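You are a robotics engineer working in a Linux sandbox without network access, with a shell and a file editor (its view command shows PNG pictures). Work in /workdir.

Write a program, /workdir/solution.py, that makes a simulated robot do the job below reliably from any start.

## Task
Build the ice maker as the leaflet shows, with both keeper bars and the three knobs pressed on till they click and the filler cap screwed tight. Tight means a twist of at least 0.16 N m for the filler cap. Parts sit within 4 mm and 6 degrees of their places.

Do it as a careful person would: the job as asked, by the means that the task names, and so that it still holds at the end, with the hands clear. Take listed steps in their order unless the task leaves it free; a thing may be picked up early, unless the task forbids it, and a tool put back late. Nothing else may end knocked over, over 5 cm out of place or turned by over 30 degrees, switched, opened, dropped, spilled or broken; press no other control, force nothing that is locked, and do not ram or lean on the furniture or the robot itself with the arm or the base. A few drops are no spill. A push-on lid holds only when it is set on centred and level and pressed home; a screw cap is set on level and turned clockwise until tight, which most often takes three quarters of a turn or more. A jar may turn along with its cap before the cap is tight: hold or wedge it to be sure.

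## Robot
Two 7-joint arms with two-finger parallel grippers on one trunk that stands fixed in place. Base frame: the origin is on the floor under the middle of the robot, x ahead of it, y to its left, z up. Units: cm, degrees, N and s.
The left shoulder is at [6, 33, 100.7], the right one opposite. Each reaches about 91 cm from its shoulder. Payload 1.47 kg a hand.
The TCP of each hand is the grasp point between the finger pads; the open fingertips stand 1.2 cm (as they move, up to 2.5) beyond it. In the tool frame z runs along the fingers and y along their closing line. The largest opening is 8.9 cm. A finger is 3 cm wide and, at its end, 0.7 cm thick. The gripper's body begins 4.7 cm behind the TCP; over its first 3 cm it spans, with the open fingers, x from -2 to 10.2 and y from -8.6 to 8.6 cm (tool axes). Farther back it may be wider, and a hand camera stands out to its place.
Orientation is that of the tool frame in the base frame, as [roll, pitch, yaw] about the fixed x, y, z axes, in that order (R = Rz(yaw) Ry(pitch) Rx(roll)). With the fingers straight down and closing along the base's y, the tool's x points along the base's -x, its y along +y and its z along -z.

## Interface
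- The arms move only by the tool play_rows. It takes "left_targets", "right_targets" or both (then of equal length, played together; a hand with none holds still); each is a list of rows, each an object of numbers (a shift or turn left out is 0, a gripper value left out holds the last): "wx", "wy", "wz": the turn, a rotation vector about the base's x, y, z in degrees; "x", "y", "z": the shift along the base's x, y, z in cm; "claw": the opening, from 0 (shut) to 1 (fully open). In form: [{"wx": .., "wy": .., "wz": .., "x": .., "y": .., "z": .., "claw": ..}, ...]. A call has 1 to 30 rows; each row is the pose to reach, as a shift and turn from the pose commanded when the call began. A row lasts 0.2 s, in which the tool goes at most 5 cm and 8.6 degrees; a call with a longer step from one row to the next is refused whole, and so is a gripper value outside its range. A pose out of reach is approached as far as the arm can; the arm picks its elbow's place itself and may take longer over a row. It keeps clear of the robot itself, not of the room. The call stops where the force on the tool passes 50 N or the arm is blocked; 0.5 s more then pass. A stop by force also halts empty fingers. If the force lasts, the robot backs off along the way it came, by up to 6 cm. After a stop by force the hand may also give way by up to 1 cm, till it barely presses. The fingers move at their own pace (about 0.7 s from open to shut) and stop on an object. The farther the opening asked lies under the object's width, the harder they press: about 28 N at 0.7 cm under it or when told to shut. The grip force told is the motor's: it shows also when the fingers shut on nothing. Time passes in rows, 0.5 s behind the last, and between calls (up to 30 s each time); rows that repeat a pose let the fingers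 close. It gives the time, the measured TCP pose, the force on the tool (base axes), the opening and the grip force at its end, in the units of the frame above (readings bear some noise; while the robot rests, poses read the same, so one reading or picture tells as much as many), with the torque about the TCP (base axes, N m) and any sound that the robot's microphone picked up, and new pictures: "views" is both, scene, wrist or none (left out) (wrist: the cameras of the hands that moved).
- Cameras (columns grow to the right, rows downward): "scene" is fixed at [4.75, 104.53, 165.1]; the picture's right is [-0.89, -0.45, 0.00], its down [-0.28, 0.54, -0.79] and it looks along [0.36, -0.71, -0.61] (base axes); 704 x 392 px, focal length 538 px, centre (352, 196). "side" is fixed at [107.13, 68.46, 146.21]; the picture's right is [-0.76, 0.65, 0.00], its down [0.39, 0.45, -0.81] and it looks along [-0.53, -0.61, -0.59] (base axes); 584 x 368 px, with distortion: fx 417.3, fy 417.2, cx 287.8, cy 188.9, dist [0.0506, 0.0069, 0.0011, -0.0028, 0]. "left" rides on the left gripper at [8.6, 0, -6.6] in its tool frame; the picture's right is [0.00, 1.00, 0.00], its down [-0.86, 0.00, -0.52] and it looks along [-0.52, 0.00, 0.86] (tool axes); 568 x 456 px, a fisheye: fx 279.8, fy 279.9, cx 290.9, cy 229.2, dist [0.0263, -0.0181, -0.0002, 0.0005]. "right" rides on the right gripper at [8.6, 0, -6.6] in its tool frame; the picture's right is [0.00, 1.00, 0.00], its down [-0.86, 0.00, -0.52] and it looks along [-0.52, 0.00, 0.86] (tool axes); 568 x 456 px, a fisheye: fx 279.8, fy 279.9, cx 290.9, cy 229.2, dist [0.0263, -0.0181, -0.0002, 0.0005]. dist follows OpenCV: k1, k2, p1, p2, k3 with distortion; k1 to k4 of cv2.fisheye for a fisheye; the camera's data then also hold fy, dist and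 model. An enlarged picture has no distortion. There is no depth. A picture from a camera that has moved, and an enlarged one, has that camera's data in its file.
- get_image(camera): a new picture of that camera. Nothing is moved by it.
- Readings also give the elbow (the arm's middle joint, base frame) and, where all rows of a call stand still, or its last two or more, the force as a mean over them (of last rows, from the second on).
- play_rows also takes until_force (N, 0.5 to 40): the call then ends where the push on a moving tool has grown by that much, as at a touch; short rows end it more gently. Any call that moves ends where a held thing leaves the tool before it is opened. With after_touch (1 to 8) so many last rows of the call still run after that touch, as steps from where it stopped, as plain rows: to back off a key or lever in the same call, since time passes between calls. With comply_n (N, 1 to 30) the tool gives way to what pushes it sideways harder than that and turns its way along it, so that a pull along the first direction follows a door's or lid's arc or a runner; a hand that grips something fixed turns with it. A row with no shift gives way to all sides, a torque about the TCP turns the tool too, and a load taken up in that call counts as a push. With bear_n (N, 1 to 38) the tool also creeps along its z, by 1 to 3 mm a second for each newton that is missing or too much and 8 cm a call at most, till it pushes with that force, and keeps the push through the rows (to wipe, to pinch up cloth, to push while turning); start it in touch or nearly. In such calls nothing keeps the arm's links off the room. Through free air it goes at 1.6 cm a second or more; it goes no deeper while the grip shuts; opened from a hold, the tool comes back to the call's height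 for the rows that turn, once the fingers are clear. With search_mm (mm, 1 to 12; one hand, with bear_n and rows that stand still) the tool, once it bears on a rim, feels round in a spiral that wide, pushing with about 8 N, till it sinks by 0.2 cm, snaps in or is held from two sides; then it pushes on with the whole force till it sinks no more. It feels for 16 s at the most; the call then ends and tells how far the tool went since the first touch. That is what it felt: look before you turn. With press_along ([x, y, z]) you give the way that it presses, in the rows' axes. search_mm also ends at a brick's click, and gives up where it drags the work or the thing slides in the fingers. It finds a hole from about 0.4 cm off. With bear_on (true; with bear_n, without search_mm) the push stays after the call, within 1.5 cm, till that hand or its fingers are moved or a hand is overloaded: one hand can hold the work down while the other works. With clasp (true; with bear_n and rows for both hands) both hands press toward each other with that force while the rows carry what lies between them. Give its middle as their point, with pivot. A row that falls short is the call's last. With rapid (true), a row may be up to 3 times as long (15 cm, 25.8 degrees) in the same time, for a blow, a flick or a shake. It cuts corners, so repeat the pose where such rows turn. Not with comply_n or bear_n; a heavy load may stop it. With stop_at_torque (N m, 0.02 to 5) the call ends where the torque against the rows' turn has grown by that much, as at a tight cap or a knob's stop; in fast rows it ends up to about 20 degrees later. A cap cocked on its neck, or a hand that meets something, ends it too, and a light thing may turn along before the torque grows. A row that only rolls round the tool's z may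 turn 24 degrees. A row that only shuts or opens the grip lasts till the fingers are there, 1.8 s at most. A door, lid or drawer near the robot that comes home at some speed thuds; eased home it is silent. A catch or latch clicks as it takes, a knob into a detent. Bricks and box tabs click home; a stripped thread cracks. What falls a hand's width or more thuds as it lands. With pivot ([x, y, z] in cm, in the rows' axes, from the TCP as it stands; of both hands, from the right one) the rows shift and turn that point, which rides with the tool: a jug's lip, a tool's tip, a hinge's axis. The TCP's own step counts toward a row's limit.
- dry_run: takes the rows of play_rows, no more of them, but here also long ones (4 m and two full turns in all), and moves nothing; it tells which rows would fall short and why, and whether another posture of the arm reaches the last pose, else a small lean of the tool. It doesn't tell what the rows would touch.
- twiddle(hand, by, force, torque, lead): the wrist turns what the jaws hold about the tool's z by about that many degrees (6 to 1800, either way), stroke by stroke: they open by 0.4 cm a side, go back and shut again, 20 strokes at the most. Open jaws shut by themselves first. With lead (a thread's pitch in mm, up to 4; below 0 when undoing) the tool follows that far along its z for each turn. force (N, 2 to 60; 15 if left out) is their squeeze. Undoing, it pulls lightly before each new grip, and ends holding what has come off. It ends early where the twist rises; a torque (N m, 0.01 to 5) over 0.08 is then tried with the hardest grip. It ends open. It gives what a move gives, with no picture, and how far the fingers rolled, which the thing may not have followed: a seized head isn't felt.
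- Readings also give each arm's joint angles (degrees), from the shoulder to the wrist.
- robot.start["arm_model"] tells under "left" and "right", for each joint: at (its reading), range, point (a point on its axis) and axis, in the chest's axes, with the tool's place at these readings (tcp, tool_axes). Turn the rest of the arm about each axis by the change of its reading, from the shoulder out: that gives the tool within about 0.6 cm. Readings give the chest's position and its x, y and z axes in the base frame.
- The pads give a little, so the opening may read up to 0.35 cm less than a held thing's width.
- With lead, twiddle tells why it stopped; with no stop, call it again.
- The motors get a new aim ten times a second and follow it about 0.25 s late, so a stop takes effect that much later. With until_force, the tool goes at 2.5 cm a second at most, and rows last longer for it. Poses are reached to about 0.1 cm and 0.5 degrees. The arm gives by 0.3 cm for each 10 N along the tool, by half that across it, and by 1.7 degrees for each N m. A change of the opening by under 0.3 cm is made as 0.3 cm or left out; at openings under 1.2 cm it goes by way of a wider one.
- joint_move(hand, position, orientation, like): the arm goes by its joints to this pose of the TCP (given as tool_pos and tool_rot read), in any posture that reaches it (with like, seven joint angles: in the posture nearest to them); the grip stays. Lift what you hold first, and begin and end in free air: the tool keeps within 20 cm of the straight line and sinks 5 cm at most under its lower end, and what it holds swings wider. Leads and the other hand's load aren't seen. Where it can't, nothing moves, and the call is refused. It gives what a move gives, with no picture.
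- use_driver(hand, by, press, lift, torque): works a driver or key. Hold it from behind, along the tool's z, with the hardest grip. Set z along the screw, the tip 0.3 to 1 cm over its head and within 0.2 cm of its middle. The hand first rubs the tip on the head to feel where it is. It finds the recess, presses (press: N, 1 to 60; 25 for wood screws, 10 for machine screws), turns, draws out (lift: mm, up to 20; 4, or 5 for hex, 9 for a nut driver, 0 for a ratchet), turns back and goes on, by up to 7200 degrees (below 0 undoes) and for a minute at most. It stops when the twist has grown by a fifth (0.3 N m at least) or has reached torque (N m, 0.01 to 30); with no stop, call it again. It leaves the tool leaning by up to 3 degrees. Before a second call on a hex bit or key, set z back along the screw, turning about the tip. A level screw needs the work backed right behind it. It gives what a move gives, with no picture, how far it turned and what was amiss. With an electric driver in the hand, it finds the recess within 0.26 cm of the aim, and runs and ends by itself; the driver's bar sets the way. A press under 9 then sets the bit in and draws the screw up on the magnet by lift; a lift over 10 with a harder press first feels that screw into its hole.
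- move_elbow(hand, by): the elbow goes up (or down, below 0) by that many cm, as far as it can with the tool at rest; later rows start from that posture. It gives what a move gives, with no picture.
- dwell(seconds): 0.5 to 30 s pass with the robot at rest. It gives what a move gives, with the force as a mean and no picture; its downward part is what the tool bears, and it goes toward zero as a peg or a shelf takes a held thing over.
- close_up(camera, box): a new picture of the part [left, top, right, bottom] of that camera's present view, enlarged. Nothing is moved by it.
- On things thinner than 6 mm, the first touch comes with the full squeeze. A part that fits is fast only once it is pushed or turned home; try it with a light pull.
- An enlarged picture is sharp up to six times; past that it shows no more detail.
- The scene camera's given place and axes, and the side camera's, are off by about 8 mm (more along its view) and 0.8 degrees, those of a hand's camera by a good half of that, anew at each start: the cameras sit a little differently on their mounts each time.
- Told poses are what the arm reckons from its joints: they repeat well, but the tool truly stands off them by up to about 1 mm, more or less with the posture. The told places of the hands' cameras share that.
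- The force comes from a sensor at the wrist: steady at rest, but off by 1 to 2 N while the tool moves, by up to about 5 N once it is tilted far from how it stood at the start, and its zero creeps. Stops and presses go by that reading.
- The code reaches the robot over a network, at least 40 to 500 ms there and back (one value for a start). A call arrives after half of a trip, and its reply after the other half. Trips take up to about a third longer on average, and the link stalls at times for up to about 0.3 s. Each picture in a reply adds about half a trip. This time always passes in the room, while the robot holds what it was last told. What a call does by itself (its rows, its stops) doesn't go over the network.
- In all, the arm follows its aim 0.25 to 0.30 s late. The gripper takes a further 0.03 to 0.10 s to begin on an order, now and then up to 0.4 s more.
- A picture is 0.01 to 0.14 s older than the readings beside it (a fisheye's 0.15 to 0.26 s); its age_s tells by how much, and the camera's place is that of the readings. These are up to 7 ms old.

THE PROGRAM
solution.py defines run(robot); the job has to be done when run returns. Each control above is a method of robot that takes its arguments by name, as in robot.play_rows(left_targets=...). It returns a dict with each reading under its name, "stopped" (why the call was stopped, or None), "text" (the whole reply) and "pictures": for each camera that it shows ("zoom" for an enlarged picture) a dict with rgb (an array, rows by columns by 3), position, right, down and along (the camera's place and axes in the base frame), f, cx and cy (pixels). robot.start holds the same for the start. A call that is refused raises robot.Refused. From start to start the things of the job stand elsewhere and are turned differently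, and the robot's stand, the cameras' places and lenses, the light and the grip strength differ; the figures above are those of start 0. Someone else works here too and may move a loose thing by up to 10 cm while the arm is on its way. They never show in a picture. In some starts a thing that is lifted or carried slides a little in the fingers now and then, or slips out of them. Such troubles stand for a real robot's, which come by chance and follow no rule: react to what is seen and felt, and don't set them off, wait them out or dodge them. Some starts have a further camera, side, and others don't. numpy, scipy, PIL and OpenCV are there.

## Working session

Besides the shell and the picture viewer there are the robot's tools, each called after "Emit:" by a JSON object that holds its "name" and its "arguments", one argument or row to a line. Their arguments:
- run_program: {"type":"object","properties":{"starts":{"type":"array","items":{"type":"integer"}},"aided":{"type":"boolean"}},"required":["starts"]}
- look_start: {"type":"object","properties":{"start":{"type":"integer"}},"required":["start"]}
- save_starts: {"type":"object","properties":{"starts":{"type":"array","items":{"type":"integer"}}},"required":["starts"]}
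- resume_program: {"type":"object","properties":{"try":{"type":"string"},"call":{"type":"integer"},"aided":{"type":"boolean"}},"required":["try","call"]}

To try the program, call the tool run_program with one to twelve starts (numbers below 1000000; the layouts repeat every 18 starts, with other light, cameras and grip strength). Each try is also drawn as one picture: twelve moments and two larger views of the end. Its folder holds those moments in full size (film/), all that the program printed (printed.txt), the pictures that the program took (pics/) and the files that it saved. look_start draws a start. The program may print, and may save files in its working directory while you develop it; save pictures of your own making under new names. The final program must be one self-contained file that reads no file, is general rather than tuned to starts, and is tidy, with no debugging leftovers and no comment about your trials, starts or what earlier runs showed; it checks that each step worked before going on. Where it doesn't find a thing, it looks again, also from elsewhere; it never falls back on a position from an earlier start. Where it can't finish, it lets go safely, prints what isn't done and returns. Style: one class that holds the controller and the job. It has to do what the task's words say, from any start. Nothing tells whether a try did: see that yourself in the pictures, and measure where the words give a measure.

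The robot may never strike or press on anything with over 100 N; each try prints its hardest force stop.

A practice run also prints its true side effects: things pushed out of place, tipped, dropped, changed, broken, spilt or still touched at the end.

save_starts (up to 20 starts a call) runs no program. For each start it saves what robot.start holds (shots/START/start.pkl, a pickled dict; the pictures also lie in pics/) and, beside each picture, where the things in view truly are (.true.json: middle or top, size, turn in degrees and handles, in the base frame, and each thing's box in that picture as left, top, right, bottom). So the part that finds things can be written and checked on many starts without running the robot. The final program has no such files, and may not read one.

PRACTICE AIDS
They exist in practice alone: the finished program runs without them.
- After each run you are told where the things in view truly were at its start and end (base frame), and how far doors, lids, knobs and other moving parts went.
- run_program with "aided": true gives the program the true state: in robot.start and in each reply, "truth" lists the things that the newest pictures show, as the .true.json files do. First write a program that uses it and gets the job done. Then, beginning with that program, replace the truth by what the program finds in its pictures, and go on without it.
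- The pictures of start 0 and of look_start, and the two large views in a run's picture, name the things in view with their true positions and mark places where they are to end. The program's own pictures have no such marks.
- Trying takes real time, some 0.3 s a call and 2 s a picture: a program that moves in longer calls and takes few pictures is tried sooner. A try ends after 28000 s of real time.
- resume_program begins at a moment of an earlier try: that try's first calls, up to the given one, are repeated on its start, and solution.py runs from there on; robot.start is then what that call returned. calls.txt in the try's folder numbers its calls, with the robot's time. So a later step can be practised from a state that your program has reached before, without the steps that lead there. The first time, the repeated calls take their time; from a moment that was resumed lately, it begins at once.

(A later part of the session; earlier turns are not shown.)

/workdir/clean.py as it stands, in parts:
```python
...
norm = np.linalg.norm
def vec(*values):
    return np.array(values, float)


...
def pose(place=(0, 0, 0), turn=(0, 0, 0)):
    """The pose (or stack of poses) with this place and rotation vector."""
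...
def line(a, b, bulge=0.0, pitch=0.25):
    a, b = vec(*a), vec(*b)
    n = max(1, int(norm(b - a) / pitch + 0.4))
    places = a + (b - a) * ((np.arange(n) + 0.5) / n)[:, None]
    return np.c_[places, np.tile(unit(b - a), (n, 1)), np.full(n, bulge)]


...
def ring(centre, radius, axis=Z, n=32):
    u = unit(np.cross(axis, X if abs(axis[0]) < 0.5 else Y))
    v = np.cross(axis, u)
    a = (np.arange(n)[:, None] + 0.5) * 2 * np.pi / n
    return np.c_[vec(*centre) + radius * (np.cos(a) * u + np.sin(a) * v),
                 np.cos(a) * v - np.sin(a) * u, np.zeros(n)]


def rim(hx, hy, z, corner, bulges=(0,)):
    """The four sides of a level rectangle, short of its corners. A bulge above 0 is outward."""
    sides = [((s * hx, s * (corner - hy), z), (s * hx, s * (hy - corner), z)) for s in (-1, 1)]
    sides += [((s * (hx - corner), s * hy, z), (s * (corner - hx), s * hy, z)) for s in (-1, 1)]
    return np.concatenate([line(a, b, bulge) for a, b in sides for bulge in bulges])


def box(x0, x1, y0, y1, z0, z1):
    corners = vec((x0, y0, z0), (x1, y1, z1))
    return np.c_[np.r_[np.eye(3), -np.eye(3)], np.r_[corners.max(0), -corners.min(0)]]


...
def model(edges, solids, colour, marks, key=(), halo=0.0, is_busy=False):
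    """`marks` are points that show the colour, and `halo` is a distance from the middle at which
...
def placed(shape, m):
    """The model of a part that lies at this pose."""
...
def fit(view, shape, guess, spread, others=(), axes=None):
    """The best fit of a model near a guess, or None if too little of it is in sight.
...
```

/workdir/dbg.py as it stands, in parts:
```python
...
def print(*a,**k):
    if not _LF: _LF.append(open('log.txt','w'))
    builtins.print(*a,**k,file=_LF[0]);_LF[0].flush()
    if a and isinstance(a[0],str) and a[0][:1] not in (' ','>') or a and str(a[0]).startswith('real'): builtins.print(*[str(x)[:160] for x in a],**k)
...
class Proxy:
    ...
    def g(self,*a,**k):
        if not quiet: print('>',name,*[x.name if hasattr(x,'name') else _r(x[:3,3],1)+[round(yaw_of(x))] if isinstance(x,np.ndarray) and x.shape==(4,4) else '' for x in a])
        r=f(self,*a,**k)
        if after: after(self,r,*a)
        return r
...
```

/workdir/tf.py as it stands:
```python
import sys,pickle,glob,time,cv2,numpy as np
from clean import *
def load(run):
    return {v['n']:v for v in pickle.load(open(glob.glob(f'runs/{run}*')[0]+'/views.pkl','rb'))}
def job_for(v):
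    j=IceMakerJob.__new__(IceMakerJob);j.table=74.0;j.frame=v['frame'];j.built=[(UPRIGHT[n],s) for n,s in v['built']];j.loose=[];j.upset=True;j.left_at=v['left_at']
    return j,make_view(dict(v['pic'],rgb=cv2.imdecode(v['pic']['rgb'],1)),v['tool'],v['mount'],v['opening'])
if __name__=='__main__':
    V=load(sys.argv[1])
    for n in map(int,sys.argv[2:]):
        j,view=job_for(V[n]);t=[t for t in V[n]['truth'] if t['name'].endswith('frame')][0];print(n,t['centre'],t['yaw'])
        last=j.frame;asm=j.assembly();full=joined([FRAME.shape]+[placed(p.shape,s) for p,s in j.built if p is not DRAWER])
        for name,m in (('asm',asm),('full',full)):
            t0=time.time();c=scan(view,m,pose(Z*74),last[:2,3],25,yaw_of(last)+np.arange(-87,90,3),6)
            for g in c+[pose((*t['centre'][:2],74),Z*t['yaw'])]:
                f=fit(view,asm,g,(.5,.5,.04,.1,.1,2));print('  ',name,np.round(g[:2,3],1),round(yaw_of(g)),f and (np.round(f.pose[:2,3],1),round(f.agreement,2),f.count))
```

View /workdir/t.png

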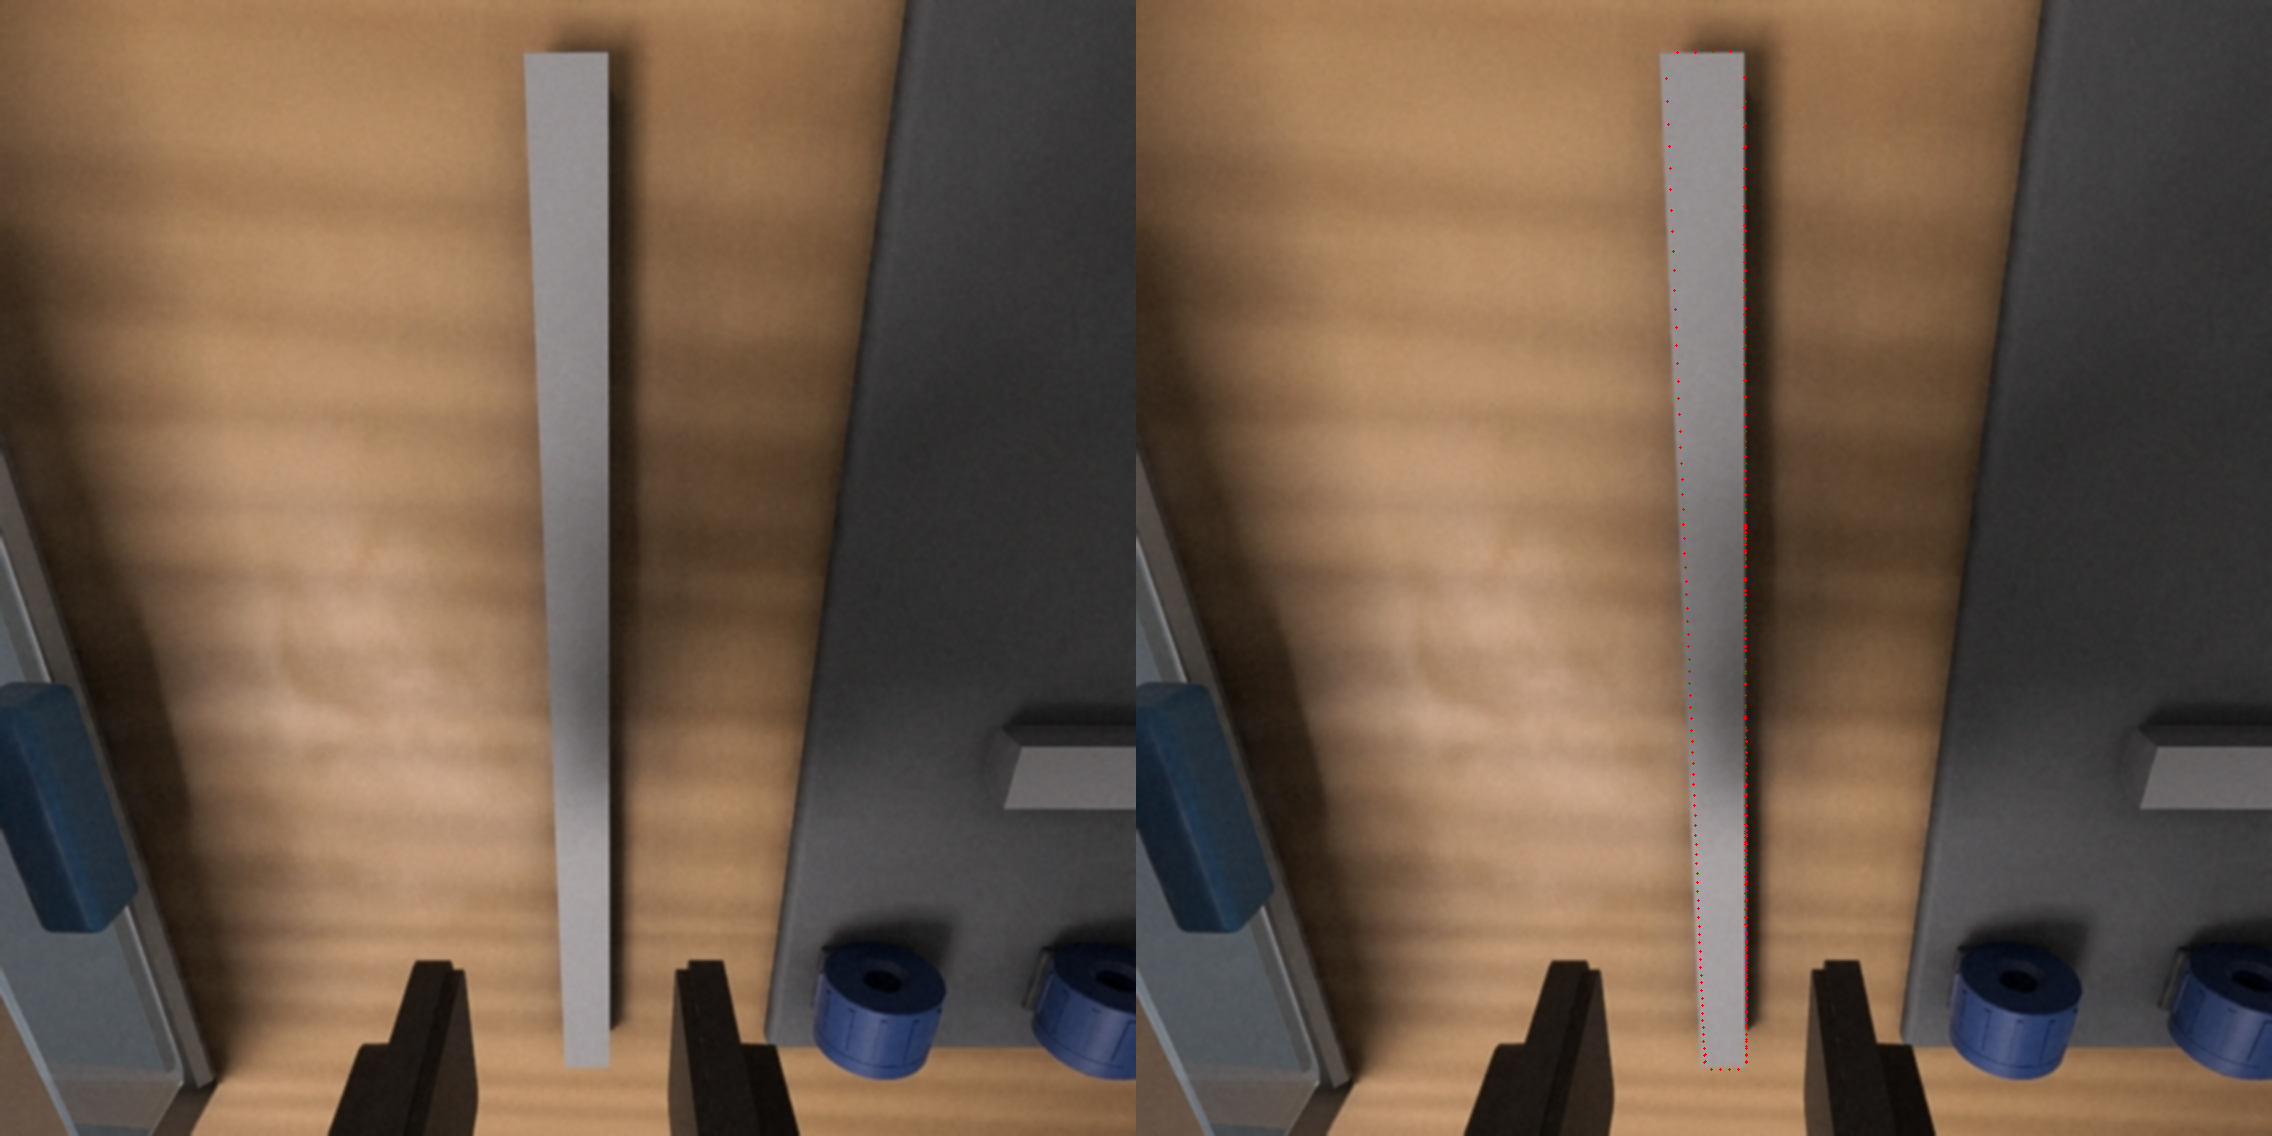

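```bash
cd /workdir && cat > t2.py <<'E'
from tf import *
import clean
def bar(z0,z1,fine):
    edges = [rim(10.02, 0.72, z, 0.15) for z in (z0,z1)]
    edges += [line((x, y, 0.1), (x, y, 1.1),pitch=fine or .25) for x in (-10.02, 10.02) for y in (-0.72, 0.72)]
    if fine: edges += [line((x,-.6,z),(x,.6,z),pitch=fine) for x in (-10.02, 10.02) for z in (z0,z1)]
    return model(edges, [box(-10.02, 10.02, -0.72, 0.72, z0, z1)], "plain",[line((-9.7, 0.4, 0.8), (9.7, 0.4, 0.8), pitch=0.4)],[ring((x, 0, z1), 0.32, Z, 12) for x in (-3.3, 3.3)])
M={'old':bar(.05,1.18,0),'1.21':bar(0,1.21,0),'1.22':bar(-.01,1.21,0),'1.22f':bar(-.01,1.21,.1)}
lie=pose(turn=X*90)@pose((0,0,-.6))
R={}
for run in ('028_start125','028_start114','028_start122','028_start118','028_start123','026_start110','026_start113','026_start115','026_start116'):
    V=load(run);cnt=0
    for n,v in V.items():
        if v['wide'] or v['held'] or v['hand']!='right': continue
        for t in v['truth'] or []:
            if t['name']!='keeper bar' or t['centre'][2]>76 or norm(vec(*t['centre'][:2])-v['tool'][:2,3])>5 or v['tool'][2,3]>90 or cnt>5: continue
            if not any('bar' in str(k) for k in v['best']): continue
            cnt+=1;j,view=job_for(v);side=t['tilt']>45
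            for k,m in M.items():
                sh=placed(m,lie) if side else m;z=t['centre'][2]-(0 if side else .6)
                f=fit(view,sh,pose((*t['centre'][:2],z+.3),Z*t['yaw']),(.5,.5,.4,.2,.2,3));g=fit(view,sh,pose((*t['centre'][:2],z),Z*t['yaw']),(.3,.3,.02,.1,.1,1))
                R.setdefault((side,k),[]).append((f.pose[2,3]-z,f.agreement,g.agreement,g.score))
for k,a in sorted(R.items()): a=np.array(a);print(k,len(a),'dz',a[:,0].round(2).tolist(),'\n     a',a[:,1].min().round(2),'flat a',np.percentile(a[:,2],[0,50]).round(2),'score',a[:,3].min().round(2))
E
python t2.py
```

```text
(False, '1.21') 21 dz [-0.0, -0.07, -0.12, -0.02, 0.04, -0.1, -0.11, -0.05, -0.07, 0.06, 0.08, -0.06, -0.01, -0.02, -0.03, -0.01, -0.0, -0.2, -0.13, -0.08, -0.05] 
     a 0.96 flat a [0.81 1.  ] score 1.19
(False, '1.22') 21 dz [-0.0, -0.07, -0.12, -0.02, 0.04, -0.1, -0.11, -0.06, -0.07, 0.06, 0.48, -0.06, -0.01, -0.02, -0.03, -0.01, -0.0, -0.2, -0.13, -0.08, -0.05] 
     a 0.96 flat a [0.8 1. ] score 1.17
(False, '1.22f') 21 dz [-0.01, -0.08, -0.13, 0.06, -0.06, -0.09, -0.1, -0.07, -0.08, -0.02, -0.0, -0.06, -0.02, -0.03, -0.04, -0.03, -0.01, -0.2, -0.18, -0.08, -0.05] 
     a 0.98 flat a [0.82 1.  ] score 1.19
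(False, 'old') 21 dz [0.03, -0.04, -0.09, -0.03, -0.03, -0.07, -0.08, -0.03, -0.04, 0.09, 0.42, -0.03, 0.02, 0.01, 0.0, 0.02, 0.02, -0.17, -0.1, -0.05, -0.02] 
     a 0.96 flat a [0.85 1.  ] score 1.22
(True, '1.21') 14 dz [0.26, 0.42, 0.21, 0.32, 0.21, 3.17, 2.63, 0.45, 0.46, 0.4, 0.39, 0.3, 3.07, 2.13] 
     a 0.73 flat a [0.57 0.97] score 0.94
(True, '1.22') 14 dz [0.21, 0.19, -0.0, 0.11, 0.0, 3.03, 2.51, 0.32, 0.33, 0.28, 0.28, 0.3, 2.94, 2.03] 
     a 0.74 flat a [0.57 0.99] score 0.94
(True, '1.22f') 14 dz [-0.02, -0.0, -0.02, -0.02, -0.02, -0.24, -0.25, 0.31, 0.33, 0.28, 0.28, -0.22, -0.2, 2.02] 
     a 0.67 flat a [0.56 0.99] score 0.93
(True, 'old') 14 dz [1.38, 1.45, 1.16, 1.42, 1.16, -0.24, -0.25, 1.53, 1.54, 1.38, 1.37, 0.65, -0.2, 2.95] 
     a 0.71 flat a [0.26 0.64] score 0.55
```

```bash
cd /workdir && for r in 119 120; do n=$(grep -n "DROP hemmed" runs/028_start$r/log.txt | tail -1 | cut -d: -f1); echo "== $r"; sed -n "$n,\$p" runs/028_start$r/log.txt | grep -v "joint \|find_frame\|recover\|bring" | grep -v "^   c[0-9]* play_ . .*t[0-9]*  *$" | cut -c1-220 | head -48; done
```

```text
== 119
  DROP hemmed [12.59, -0.58, 14.97]
   c299 play_ r [69.9, 2.67, 90.88] [-179.8, -25.3, 98.6] F[-0.1, -0.1, 0.0] T[0.01, -0.02, -0.02] w4.64 q[-143, -63, 137, 40, 63, 85, -91] e[-19, 110] t542  ['heard: thud']
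knob: it slipped out (emulated)
   c303 play_ r [69.78, 2.5, 96.17] [-179.9, -25.3, 98.6] F[-0.2, 0.3, 0.0] T[-0.04, -0.03, -0.03] w1.48 q[-151, -66, 138, 22, 63, 93, -83] e[-22, 108] t547  ['right hand out of reach, approached as far as the arm can: r
    truth#44 [('frame', [57.0, 4.4, 80.0], 1.0, 0), ('drawer', [56.8, 3.6, 76.7], 1.0, 0)]
    truth#45 [('knob', [69.2, 6.9, 75.1], 10.0, 0)]
  spot#45 [('knobDown', [69.2, 7.0, 75.0], 0, 1.24)]
> examine knob [69.2, 7.0, 75.0, 0] [50.6, -8.0, 82.2, 1]
    truth#46 [('knob', [69.2, 6.9, 75.1], 10.0, 0)]
    fit#46 knobDown at [69.26, 6.93, 75.35] [0.0, -0.1, 0.0] moved [0.03, -0.02, 0.33] [0.0, -0.1, -0.0] a0.95 n124 t0.92 kNone s1.27
    fit#46 knob at [68.95, 7.17, 75.29] [0.0, -0.0, -76.9] moved [-0.28, -0.04, -0.01] [-0.0, -0.0, 118.1] a0.76 n88 t0.92 kNone s0.94
    fit#46 knobUp at [69.25, 6.99, 75.02] [0.0, -0.0, -0.0] moved [0.02, -0.72, 0.01] [0.0, -0.0, -0.0] a0.86 n108 t0.95 k0.44 s1.15
    fit#46 knobDown at [69.26, 6.93, 75.35] [0.0, -0.1, 0.0] moved [0.03, -0.27, 0.33] [0.0, -0.1, 0.0] a0.95 n124 t0.92 kNone s1.27
  spot#46 [('knobDown', [69.3, 6.9, 75.3], 0, 1.27)]
   c316 play_ r [69.3, 3.89, 82.95] [179.7, 24.6, -89.9] F[0.0, -0.2, 0.5] T[-0.03, 0.01, -0.02] w4.72 q[-134, -64, 135, 56, 67, 71, 89] e[-15, 110] t581 {'until_force': 5} ["stopped in row 3 (right hand): the force on t
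knob: the fingers met something
    truth#47 [('frame', [56.8, 4.3, 80.0], 1.0, 0), ('drawer', [56.6, 3.6, 76.7], 1.0, 0)]
    truth#48 [('knob', [69.2, 6.9, 75.1], 10.0, 0)]
  spot#48 [('knobDown', [69.2, 6.9, 75.0], 0, 1.25)]
> examine knob [69.2, 6.9, 75.0, 0] [50.4, -8.0, 82.2, 1]
    truth#49 [('knob', [69.2, 6.9, 75.1], 10.0, 0)]
    fit#49 knobDown at [69.24, 6.93, 75.05] [0.0, -0.0, 0.0] moved [0.01, -0.0, 0.03] [0.0, -0.0, 0.0] a0.94 n124 t0.94 kNone s1.25
    fit#49 knob at [69.23, 6.87, 74.92] [-1.8, -0.1, 11.1] moved [-0.0, -0.05, -0.37] [0.1, -2.7, -168.9] a0.77 n115 t0.95 kNone s0.95
    fit#49 knobUp at [69.24, 6.85, 75.01] [0.0, -0.0, -0.0] moved [0.0, -0.57, 0.0] [0.0, -0.0, -0.0] a0.89 n108 t0.92 k0.5 s1.17
    fit#49 knobDown at [69.24, 6.93, 75.05] [0.0, -0.0, -0.0] moved [0.01, -0.0, 0.03] [0.0, -0.0, -0.0] a0.94 n124 t0.94 kNone s1.25
  spot#49 [('knobDown', [69.2, 6.9, 75.0], 0, 1.25)]
   c332 play_ r [69.27, 3.9, 82.97] [-179.9, 24.9, -90.2] F[-0.6, -0.3, 1.0] T[-0.04, -0.04, -0.03] w4.68 q[-134, -63, 134, 58, 68, 71, 88] e[-15, 110] t620 {'until_force': 5} ["stopped in row 3 (right hand): the force o
knob: the fingers met something
    truth#50 [('frame', [56.7, 4.3, 80.0], 1.0, 0), ('drawer', [56.5, 3.5, 76.7], 1.0, 0)]
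    truth#51 [('knob', [69.2, 6.9, 75.1], 10.0, 0)]
  spot#51 [('knobDown', [69.2, 6.9, 75.0], 0, 1.21)]
> examine knob [69.2, 6.9, 75.0, 0] [50.3, -8.1, 82.2, 1]
    truth#52 [('knob', [69.2, 6.9, 75.1], 10.0, 0)]
    fit#52 knobDown at [69.23, 6.85, 75.27] [0.0, -0.0, -0.0] moved [0.01, -0.08, 0.25] [0.0, -0.1, -0.0] a0.98 n124 t0.93 kNone s1.30
    fit#52 knobDown at [69.23, 6.85, 75.27] [0.0, -0.0, -0.0] moved [0.01, -0.08, 0.25] [0.0, -0.0, -0.0] a0.97 n124 t0.93 kNone s1.29
  spot#52 [('knobDown', [69.2, 6.9, 75.3], 0, 1.29)]
   c348 play_ r [69.23, 3.86, 82.98] [-179.9, 24.9, -89.9] F[0.0, -0.3, 1.0] T[-0.04, 0.02, -0.01] w4.68 q[-134, -63, 135, 58, 67, 71, 88] e[-15, 110] t659 {'until_force': 5} ["stopped in row 3 (right hand): the force on
knob: the fingers met something
    truth#53 [('frame', [56.7, 4.3, 80.0], 1.0, 0), ('drawer', [56.5, 3.5, 76.7], 1.0, 0)]
    truth#54 [('knob', [69.2, 6.9, 75.1], 10.0, 0)]
  spot#54 [('knob', [68.9, 6.8, 76.4], -95, 0.92)]
> examine knob [68.9, 6.8, 76.4, -95] [50.3, -8.0, 82.2, 1]
    truth#55 [('knob', [69.2, 6.9, 75.1], 10.0, 0)]
  spot#55 []
    truth#56 [('knob', [69.2, 6.9, 75.1], 10.0, 0)]
    fit#56 knob at [69.12, 6.43, 76.93] [0.0, 0.0, 87.4] moved [0.25, -0.42, 0.55] [3.0, -0.1, -177.5] a0.70 n94 t1.00 k0.92 s0.88
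  spot#56 []
    truth#57 [('knob', [69.2, 6.9, 75.1], 10.0, 0)]
== 120
  DROP hemmed [-7.91, 9.86, 14.97]
   c341 play_ r [33.47, 22.34, 90.59] [-179.7, 0.0, 98.0] F[-1.3, 0.5, 0.0] T[-0.08, -0.17, 0.01] w4.64 q[-73, -52, 112, 80, 48, 79, -60] e[-8, 116] t830  ['heard: thud']
knob: it slipped out (emulated)
    truth#50 [('frame', [41.9, 13.3, 80.0], 3.0, 0), ('drawer', [42.1, 12.5, 76.7], 3.0, 0)]
    truth#51 [('knob', [33.3, 21.3, 75.1], -30.0, 180)]
  spot#51 [('knobUp', [33.2, 21.4, 75.8], 0, 1.09)]
> examine knob [33.2, 21.4, 75.8, 0] [42.6, 1.1, 82.4, 3]
    truth#52 [('knob', [33.3, 21.3, 75.1], -30.0, 180)]
    fit#52 knobUp at [33.25, 21.34, 75.21] [-0.0, -0.0, -120.0] moved [0.02, -0.08, -0.62] [-0.1, -0.0, 0.0] a0.98 n108 t1.00 k1.0 s1.30
    fit#52 knob at [32.91, 21.32, 75.86] [-5.7, 7.5, -100.2] moved [0.18, -0.09, -0.26] [2.1, 8.0, 4.6] a0.76 n112 t1.00 kNone s0.94
    fit#52 knob at [32.82, 21.46, 76.49] [-3.3, -7.2, 125.1] moved [-3.41, -0.71, 0.36] [6.1, -2.8, -54.7] a0.72 n92 t0.99 k1.0 s0.90
    fit#52 knobUp at [33.25, 21.34, 75.21] [-0.0, 0.0, -0.0] moved [0.27, -0.33, -0.62] [-0.0, 0.0, -0.0] a0.97 n106 t1.00 k1.0 s1.29
    fit#52 knobDown at [33.31, 21.29, 75.23] [-0.0, 0.0, 0.0] moved [0.08, -0.12, -0.61] [-0.0, 0.0, 0.0] a0.74 n121 t1.00 kNone s0.96
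  spot#52 [('knobUp', [33.2, 21.3, 75.2], 0, 1.29)]
   c365 play_ l [31.46, 12.74, 86.69] [179.9, 0.0, -86.6] F[-0.4, 0.1, -0.3] T[-0.01, -0.05, 0.0] w2.48 q[61, -20, -23, 154, -11, 46, -39] e[39, 129] t894 {'until_force': 5} 
   c367 play_ l [35.46, 10.76, 86.75] [-180.0, -0.2, -86.6] F[-0.3, -0.1, -0.3] T[0.23, -0.03, 0.05] w0.40 q[62, -11, -25, 146, -7, 44, -44] e[35, 130] t898 {'until_force': 15} 
    truth#53 [('frame', [45.8, 11.5, 80.0], 4.0, 0), ('drawer', [46.0, 10.7, 76.7], 4.0, 0)]
  MADE ROOM [45.8, 11.54, 74.09] 4.1
    truth#54 [('knob', [33.3, 21.3, 75.1], -30.0, 180)]
  spot#54 [('knobUp', [33.2, 21.4, 75.2], 0, 1.09)]
> examine knob [33.2, 21.3, 75.2, -150] [46.7, -0.7, 82.4, 4]
    truth#55 [('knob', [33.3, 21.3, 75.1], -30.0, 180)]
    fit#55 knobUp at [33.24, 21.33, 75.2] [-0.0, -0.0, -150.0] moved [-0.01, -0.01, -0.01] [-0.0, -0.0, 0.0] a0.98 n108 t0.98 k0.94 s1.30
    fit#55 knob at [33.18, 21.84, 75.47] [0.0, -0.0, -51.7] moved [-0.32, 0.75, -0.02] [0.0, -0.0, -51.7] a0.81 n98 t0.98 k0.92 s1.00
    fit#55 knobUp at [33.24, 21.33, 75.19] [-0.0, -0.0, 0.0] moved [-0.0, -0.01, -0.01] [-0.0, -0.0, 0.0] a0.98 n106 t1.00 k0.88 s1.31
    fit#55 knobDown at [33.24, 21.34, 75.43] [-0.1, -0.0, -0.0] moved [-0.26, 0.25, 0.21] [-0.1, -0.0, -0.0] a0.88 n122 t1.00 kNone s1.16
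  spot#55 [('knobUp', [33.2, 21.3, 75.2], 0, 1.31)]
   c384 play_ r [32.76, 22.36, 77.67] [179.8, 24.7, 119.9] F[-1.0, 0.6, 1.0] T[-0.03, -0.25, 0.08] w4.67 q[-83, -65, 133, 64, 22, 77, -61] e[-4, 109] t948 {'until_force': 5} ["stopped in row 4 (right hand): the force on 
knob: the fingers met something
    truth#56 [('frame', [45.8, 11.5, 80.0], 4.0, 0), ('drawer', [46.0, 10.7, 76.7], 4.0, 0)]
    truth#57 [('knob', [33.3, 21.3, 75.1], -30.0, 180)]
  spot#57 [('knobUp', [33.3, 21.4, 75.2], 0, 1.05)]
> examine knob [33.3, 21.4, 75.2, 0] [46.7, -0.7, 82.4, 4]
    truth#58 [('knob', [33.3, 21.3, 75.1], -30.0, 180)]
    fit#58 knobUp at [33.25, 21.32, 75.21] [0.0, -0.0, -150.0] moved [-0.02, -0.09, 0.02] [-0.1, -0.0, 0.0] a0.98 n108 t0.97 k0.94 s1.30
    fit#58 knob at [33.22, 21.85, 75.47] [-0.0, 0.0, -52.6] moved [-0.3, 0.69, -0.01] [-0.0, 0.0, -52.6] a0.77 n96 t0.99 k1.0 s0.97
    fit#58 knobUp at [33.25, 21.32, 75.21] [-0.0, -0.0, -0.0] moved [-0.02, 0.16, 0.02] [-0.0, -0.0, -0.0] a0.96 n106 t1.00 k0.81 s1.29
    fit#58 knobDown at [33.23, 21.35, 75.47] [-0.1, -0.0, -0.0] moved [-0.28, 0.44, 0.27] [-0.1, -0.0, -0.0] a0.84 n122 t1.00 kNone s1.12
  spot#58 [('knobUp', [33.2, 21.3, 75.2], 0, 1.29)]
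   c400 play_ r [32.62, 22.46, 77.67] [179.4, 25.2, 119.8] F[-1.3, 0.1, 1.2] T[-0.08, -0.09, 0.02] w4.67 q[-82, -65, 132, 64, 22, 78, -61] e[-4, 109] t992 {'until_force': 5} ["stopped in row 4 (right hand): the force on 
knob: the fingers met something
    truth#59 [('frame', [45.8, 11.5, 80.0], 4.0, 0), ('drawer', [46.0, 10.7, 76.7], 4.0, 0)]
    truth#60 [('knob', [33.3, 21.3, 75.1], -30.0, 180)]
  spot#60 [('knob', [33.4, 21.4, 76.4], -70, 0.79)]
> examine knob [33.4, 21.4, 76.4, -70] [46.7, -0.7, 82.4, 4]
  HEMMED knob [-11.6, 10.7, 2.3] heading -59 lean 25
    truth#61 [('knob', [33.3, 21.3, 75.1], -30.0, 180)]
    fit#61 knobUp at [33.26, 21.35, 75.2] [-0.0, -0.0, -0.0] moved [0.35, -0.31, -0.91] [-0.0, -0.0, -0.0] a0.97 n106 t1.00 k0.94 s1.31
```

```bash
cd /workdir && grep -n "DROP\|MADE ROOM\|^[a-z]\|limit at\|> examine\|> tip_over\|fit#.*bar" runs/028_start122/log.txt | awk -F: '$1>290' | cut -c1-200 | head -90
```

```text
318:> examine tray [62.2, -17.5, 74.8, -90] [43.1, 10.0, 86.5, 0]
351:> examine tray [62.2, -26.3, 74.8, -90] [36.5, 10.0, 86.5, 0]
382:> examine keeper bar [49.5, -17.5, 74.8, 90] [43.1, 16.4, 86.8, 0]
387:    fit#44 keeper bar at [49.48, -17.55, 74.78] [-0.0, 0.0, 90.1] moved [-0.03, -0.02, -0.01] [-0.0, -0.0, 0.0] a1.00 n183 t1.00 k1.0 s1.35
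392:  DROP hemmed [1.67, -12.25, 14.1]
396:keeper bar: it slipped out (emulated)
410:> examine keeper bar [44.1, -2.2, 77.9, -178] [43.1, 16.4, 86.8, 0]
415:    fit#47 keeper barSide at [44.12, -2.22, 76.55] [-0.0, -0.4, -178.1] moved [0.06, 0.02, -1.35] [-0.2, 0.0, 0.1] a0.92 n255 t0.94 k1.0 s1.20
418:keeper bar: the fingers met something
433:> examine keeper bar [44.0, -2.2, 77.9, -178] [43.0, 16.6, 86.8, 0]
438:    fit#50 keeper barSide at [44.1, -2.23, 76.56] [-0.0, -0.4, -178.2] moved [0.06, -0.02, -1.32] [-0.3, 0.0, -0.0] a0.92 n256 t0.94 k1.0 s1.20
441:keeper bar: the fingers met something
456:> examine keeper bar [44.1, -2.2, 77.9, -178] [43.0, 16.8, 86.8, 0]
468:> examine keeper bar [44.0, -2.2, 77.9, -178] [43.0, 16.8, 86.8, 0]
475:> examine keeper bar [45.3, -17.5, 74.8, 90] [43.0, 16.8, 86.8, 0]
480:    fit#58 keeper bar at [45.28, -17.57, 74.78] [-0.0, 0.0, 90.1] moved [-0.03, -0.07, -0.01] [-0.0, 0.0, 0.1] a1.00 n184 t1.00 k1.0 s1.35
489:    fit#59 keeper bar at [42.95, 14.29, 86.75] [-0.2, 0.3, 0.2] moved [-0.04, 0.01, -0.04] [-0.0, 0.5, 0.2] a0.96 n109 t1.00 k1.0 s1.27
490:    fit#59 keeper bar at [42.94, 14.29, 86.74] [-0.2, 0.4, 0.2] moved [-0.05, 0.01, -0.05] [-0.0, 0.6, 0.2] a0.96 n109 t1.00 k1.0 s1.28
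491:    fit#59 keeper bar at [42.94, 14.29, 86.74] [-0.2, 0.4, 0.2] moved [-0.05, 0.01, -0.05] [-0.0, 0.6, 0.2] a0.96 n109 t1.00 k1.0 s1.28
497:keeper bar: the holes missed the pegs
504:    fit#60 keeper bar at [42.97, 14.28, 86.73] [0.3, 0.2, -0.1] moved [-0.01, -0.0, -0.01] [0.0, 0.1, 0.0] a0.94 n109 t1.00 k0.92 s1.26
505:    fit#60 keeper bar at [42.97, 14.28, 86.73] [0.3, 0.2, -0.1] moved [-0.01, -0.0, -0.01] [0.0, 0.1, 0.0] a0.94 n109 t1.00 k0.92 s1.26
506:    fit#60 keeper bar at [42.97, 14.28, 86.73] [0.3, 0.2, -0.1] moved [-0.01, -0.0, -0.01] [0.0, 0.1, 0.0] a0.94 n109 t1.00 k0.92 s1.26
527:> examine keeper bar [29.3, 5.7, 75.6, 91] [43.0, 4.2, 86.8, 0]
532:    REJECTED    fit#61 keeper barSide at [28.87, 6.37, 75.44] [0.0, 0.0, 90.0] moved [-0.4, 0.68, -0.19] [3.7, -27.0, -0.5] a0.37 n250 t1.00 k0.16 s0.66
535:    REJECTED    fit#62 keeper barSide at [29.54, 5.56, 74.04] [-0.3, -8.5, 90.0] moved [0.27, -0.14, -1.59] [8.9, -32.5, -1.4] a0.78 n257 t0.00 k1.0 s0.84
541:> examine keeper bar [42.3, -0.6, 81.7, -168] [43.0, 4.2, 86.8, 0]
546:    fit#64 keeper barSide at [42.4, -1.56, 80.48] [59.8, -9.6, -165.0] moved [0.1, -0.95, -1.25] [7.0, -4.7, 0.8] a0.82 n272 t0.94 k1.0 s1.12
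549:    fit#65 keeper barSide at [42.22, 1.83, 81.91] [-35.3, 6.2, -169.3] moved [-0.08, 2.44, 0.18] [13.8, 59.2, -0.8] a0.69 n191 t0.76 kNone s0.81
550:> examine keeper bar [44.5, -2.1, 74.7, -178] [43.0, 4.2, 86.8, 0]
555:    fit#66 keeper barSide at [45.69, -2.18, 76.02] [0.0, -0.7, -178.1] moved [1.19, -0.03, 1.3] [-0.5, -0.0, -0.1] a1.00 n234 t1.00 k0.89 s1.23
572:  MADE ROOM [42.0, 13.47, 73.99] -0.4
573:> examine keeper bar [45.7, -2.2, 76.0, -178] [42.0, 7.2, 86.8, 0]
578:    fit#68 keeper barSide at [45.78, -2.17, 75.86] [-0.1, 0.1, -178.1] moved [0.1, 0.01, -0.17] [0.5, 0.1, -0.0] a0.99 n175 t1.00 k1.0 s1.33
582:keeper bar: the grip missed
597:> examine keeper bar [31.2, -16.9, 78.0, 90] [42.0, 7.2, 86.8, 0]
602:    fit#71 keeper barSide at [30.26, -16.75, 78.99] [12.9, 18.9, 89.8] moved [-0.93, 0.11, 0.99] [-3.9, -13.8, 1.9] a0.72 n212 t1.00 k1.0 s1.06
605:    REJECTED    fit#72 keeper barSide at [28.31, -17.23, 71.41] [0.9, 5.0, 90.1] moved [-2.88, -0.38, -6.58] [-3.0, -30.4, 0.8] a0.84 n270 t1.00 k1.0 s1.13
606:> examine keeper bar [31.3, -21.5, 78.1, 90] [42.0, 7.2, 86.8, 0]
611:    fit#73 keeper barSide at [29.58, -20.47, 77.1] [27.5, 4.1, 85.4] moved [-1.69, 1.0, -0.99] [12.6, -13.6, -7.2] a0.68 n248 t1.00 k1.0 s1.00
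614:    REJECTED    fit#74 keeper barSide at [28.24, -21.79, 70.99] [-3.4, 9.8, 90.1] moved [-3.03, -0.32, -7.1] [-8.9, -30.0, 2.8] a0.84 n270 t1.00 k1.0 s1.10
620:> examine keeper bar [50.7, -46.1, 78.3, 178] [42.0, 7.2, 86.8, 0]
624:    fit#76 keeper barSide at [50.88, -47.53, 77.88] [7.0, 31.4, 176.8] moved [0.15, -1.44, -0.41] [9.7, 1.9, 0.5] a0.81 n231 t1.00 k0.86 s1.05
627:    fit#77 keeper barSide at [49.56, -46.96, 76.54] [1.4, 50.4, 172.5] moved [-1.17, -0.87, -1.75] [-2.7, -1.4, 1.7] a0.85 n269 t1.00 k1.0 s1.06
628:> examine keeper bar [50.3, -48.6, 74.0, 0] [42.0, 7.2, 86.8, 0]
634:> examine keeper bar [44.5, -2.3, 74.7, -178] [42.0, 7.2, 86.8, 0]
638:    fit#79 keeper barSide at [45.69, -2.2, 75.78] [0.0, -0.8, -178.2] moved [1.2, 0.07, 1.07] [-0.6, -0.0, -0.1] a0.99 n223 t1.00 k0.75 s1.22
642:keeper bar: the grip missed
652:> examine keeper bar [42.7, 3.5, 78.5, -179] [42.0, 7.2, 86.8, 0]
657:    REJECTED    fit#81 keeper barSide at [41.2, 5.84, 76.02] [-12.9, 0.6, 179.3] moved [-1.46, 2.34, -2.51] [24.9, -9.6, 0.6] a0.78 n177 t0.05 k1.0 s0.78
660:    REJECTED    fit#82 keeper barSide at [42.98, 5.57, 80.11] [1.2, -21.2, 178.5] moved [0.32, 2.07, 1.58] [38.7, -0.6, -1.5] a0.81 n197 t0.77 k0.62 s1.06
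666:> examine keeper bar [38.7, 15.5, 81.5, -90] [42.0, 7.2, 86.8, 0]
671:    REJECTED    fit#84 keeper barSide at [38.77, 15.64, 82.05] [12.2, 10.6, -90.6] moved [0.02, 0.15, 0.53] [14.5, -1.1, -1.0] a0.75 n174 t0.81 k0.5 s0.99
674:    REJECTED    fit#85 keeper barSide at [38.39, 15.14, 83.31] [30.9, 1.8, -84.4] moved [-0.36, -0.35, 1.78] [21.0, -18.8, 3.7] a0.70 n198 t0.79 k1.0 s0.97
675:> examine keeper bar [44.4, -2.1, 74.7, 2] [42.0, 7.2, 86.8, 0]
680:    fit#86 keeper barSide at [45.47, -2.17, 75.62] [-2.5, -0.3, 1.9] moved [1.03, -0.04, 0.91] [-2.5, -0.3, -0.2] a1.00 n233 t1.00 k1.0 s1.31
684:keeper bar: the grip missed
699:> examine keeper bar [31.1, -21.7, 77.9, 90] [42.0, 7.2, 86.8, 0]
704:    fit#89 keeper barSide at [30.07, -21.78, 78.43] [12.3, 19.8, 89.8] moved [-1.04, -0.09, 0.49] [-5.0, -13.8, 2.3] a0.72 n221 t1.00 k1.0 s1.07
707:    REJECTED    fit#90 keeper barSide at [28.34, -22.29, 72.21] [0.0, 5.5, 90.1] moved [-2.77, -0.61, -5.73] [-4.0, -30.6, 1.1] a0.86 n270 t1.00 k1.0 s1.16
708:> examine keeper bar [29.6, -24.4, 75.8, 90] [42.0, 7.2, 86.8, 0]
713:    REJECTED    fit#91 keeper barSide at [28.92, -24.42, 76.11] [28.6, 27.7, 86.8] moved [-0.73, -0.0, 0.35] [0.4, 1.8, -0.0] a0.55 n180 t1.00 kNone s0.82
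716:    REJECTED    fit#92 keeper barSide at [28.42, -24.92, 74.71] [-0.0, -0.0, 89.9] moved [-1.22, -0.51, -1.06] [-0.2, -34.2, -0.1] a0.68 n269 t1.00 k1.0 s1.05
722:> examine keeper bar [50.7, -48.2, 74.8, 2] [42.0, 7.2, 86.8, 0]
723:   c463 joint r [48.93, -42.44, 98.54] [165.3, -8.0, 1.7] F[-1.0, 3.3, 0.5] T[-0.36, -0.07, -0.16] w8.89 q[-91, -52, 67, 129, 43, 65, -43] e[-11, 120] t1067  ['stopped (right hand): the force on t
724:keeper bar: stopped (right hand): the force on the tool passed its limit at 50 N (the readings are from after the stop); the commanded pose is now the measured one
737:> examine keeper bar [31.2, -16.9, 78.0, 90] [42.0, 7.2, 86.8, 0]
742:    fit#96 keeper barSide at [30.22, -16.77, 78.88] [17.4, 14.4, 88.7] moved [-0.94, 0.17, 0.89] [1.2, -13.9, -0.8] a0.75 n212 t1.00 k1.0 s1.09
745:    REJECTED    fit#97 keeper barSide at [28.3, -16.94, 71.77] [2.6, 3.3, 90.0] moved [-2.86, 0.01, -6.22] [-1.0, -30.4, 0.1] a0.83 n271 t1.00 k1.0 s1.13
746:> examine keeper bar [31.0, -21.7, 77.7, 89] [42.0, 7.2, 86.8, 0]
751:    fit#98 keeper barSide at [29.6, -21.42, 77.24] [15.4, 16.0, 90.1] moved [-1.4, 0.25, -0.5] [-1.3, -14.2, 1.6] a0.56 n231 t1.00 k1.0 s0.91
754:    REJECTED    fit#99 keeper barSide at [28.43, -22.57, 73.62] [-2.7, 7.6, 90.0] moved [-2.58, -0.9, -4.12] [-7.7, -31.0, 2.4] a0.81 n270 t1.00 k1.0 s1.17
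760:> examine keeper bar [41.1, -15.5, 77.2, 91] [42.0, 7.2, 86.8, 0]
764:    fit#101 keeper barSide at [40.65, -14.42, 76.18] [9.0, -3.3, 89.6] moved [-0.45, 1.05, -0.99] [7.8, 3.6, -1.5] a0.50 n228 t1.00 k0.43 s0.78
767:    REJECTED    fit#102 keeper barSide at [41.11, -15.12, 76.15] [-9.5, -15.6, 89.9] moved [0.01, 0.34, -1.02] [4.0, -16.0, -0.6] a0.35 n251 t1.00 kNone s0.62
768:> examine keeper bar [50.3, -46.7, 77.2, -177] [42.0, 7.2, 86.8, 0]
770:   c494 joint r [47.07, -45.54, 97.97] [150.3, -2.3, 3.6] F[0.3, 1.6, -0.1] T[-0.21, 0.02, -0.04] w3.17 q[-88, -54, 70, 133, 29, 55, -38] e[-10, 119] t1149  ['stopped (right hand): the force on th
771:keeper bar: stopped (right hand): the force on the tool passed its limit at 50 N (the readings are from after the stop); the commanded pose is now the measured one
784:> examine keeper bar [31.3, -16.8, 78.2, -90] [42.0, 7.2, 86.8, 0]
789:    REJECTED    fit#105 keeper barSide at [31.28, -16.76, 78.23] [-15.1, 17.5, -89.2] moved [-0.02, -0.0, 0.04] [1.1, -13.6, -0.9] a0.70 n201 t0.01 k1.0 s0.76
792:    REJECTED    fit#106 keeper barSide at [28.25, -15.7, 70.82] [-1.0, 5.3, -89.9] moved [-3.05, 1.06, -7.37] [2.5, -30.4, -1.0] a0.85 n270 t1.00 k1.0 s1.09
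793:> examine keeper bar [31.1, -22.9, 78.0, 90] [42.0, 7.2, 86.8, 0]
798:    fit#107 keeper barSide at [30.05, -22.52, 78.35] [18.9, 13.1, 88.3] moved [-1.09, 0.33, 0.38] [3.0, -13.9, -1.6] a0.75 n220 t1.00 k1.0 s1.09
801:    REJECTED    fit#108 keeper barSide at [28.32, -23.27, 71.89] [0.1, 5.7, 90.1] moved [-2.82, -0.42, -6.08] [-3.8, -30.7, 1.2] a0.83 n270 t1.00 k1.0 s1.13
807:> examine keeper bar [41.4, -15.5, 77.6, 89] [42.0, 7.2, 86.8, 0]
811:    REJECTED    fit#110 keeper barSide at [40.98, -15.99, 77.67] [0.0, -0.0, 90.2] moved [-0.42, -0.54, 0.05] [-4.1, -22.4, 0.5] a0.42 n228 t1.00 k0.56 s0.75
814:    REJECTED    fit#111 keeper barSide at [40.72, -14.89, 76.84] [0.6, -7.2, 90.2] moved [-0.68, 0.56, -0.78] [0.8, -26.6, -0.5] a0.49 n259 t1.00 k0.0 s0.76
815:> examine keeper bar [50.9, -45.9, 78.6, -179] [42.0, 7.2, 86.8, 0]
820:    fit#112 keeper barSide at [49.84, -47.42, 77.79] [3.8, 33.1, 176.7] moved [-1.1, -1.54, -0.82] [8.1, 3.4, -1.8] a0.82 n236 t1.00 k1.0 s1.04
823:    fit#113 keeper barSide at [49.96, -46.8, 76.81] [0.5, -50.0, -172.8] moved [-0.98, -0.91, -1.8] [-2.9, 0.7, -0.9] a0.93 n269 t1.00 k1.0 s1.14
```

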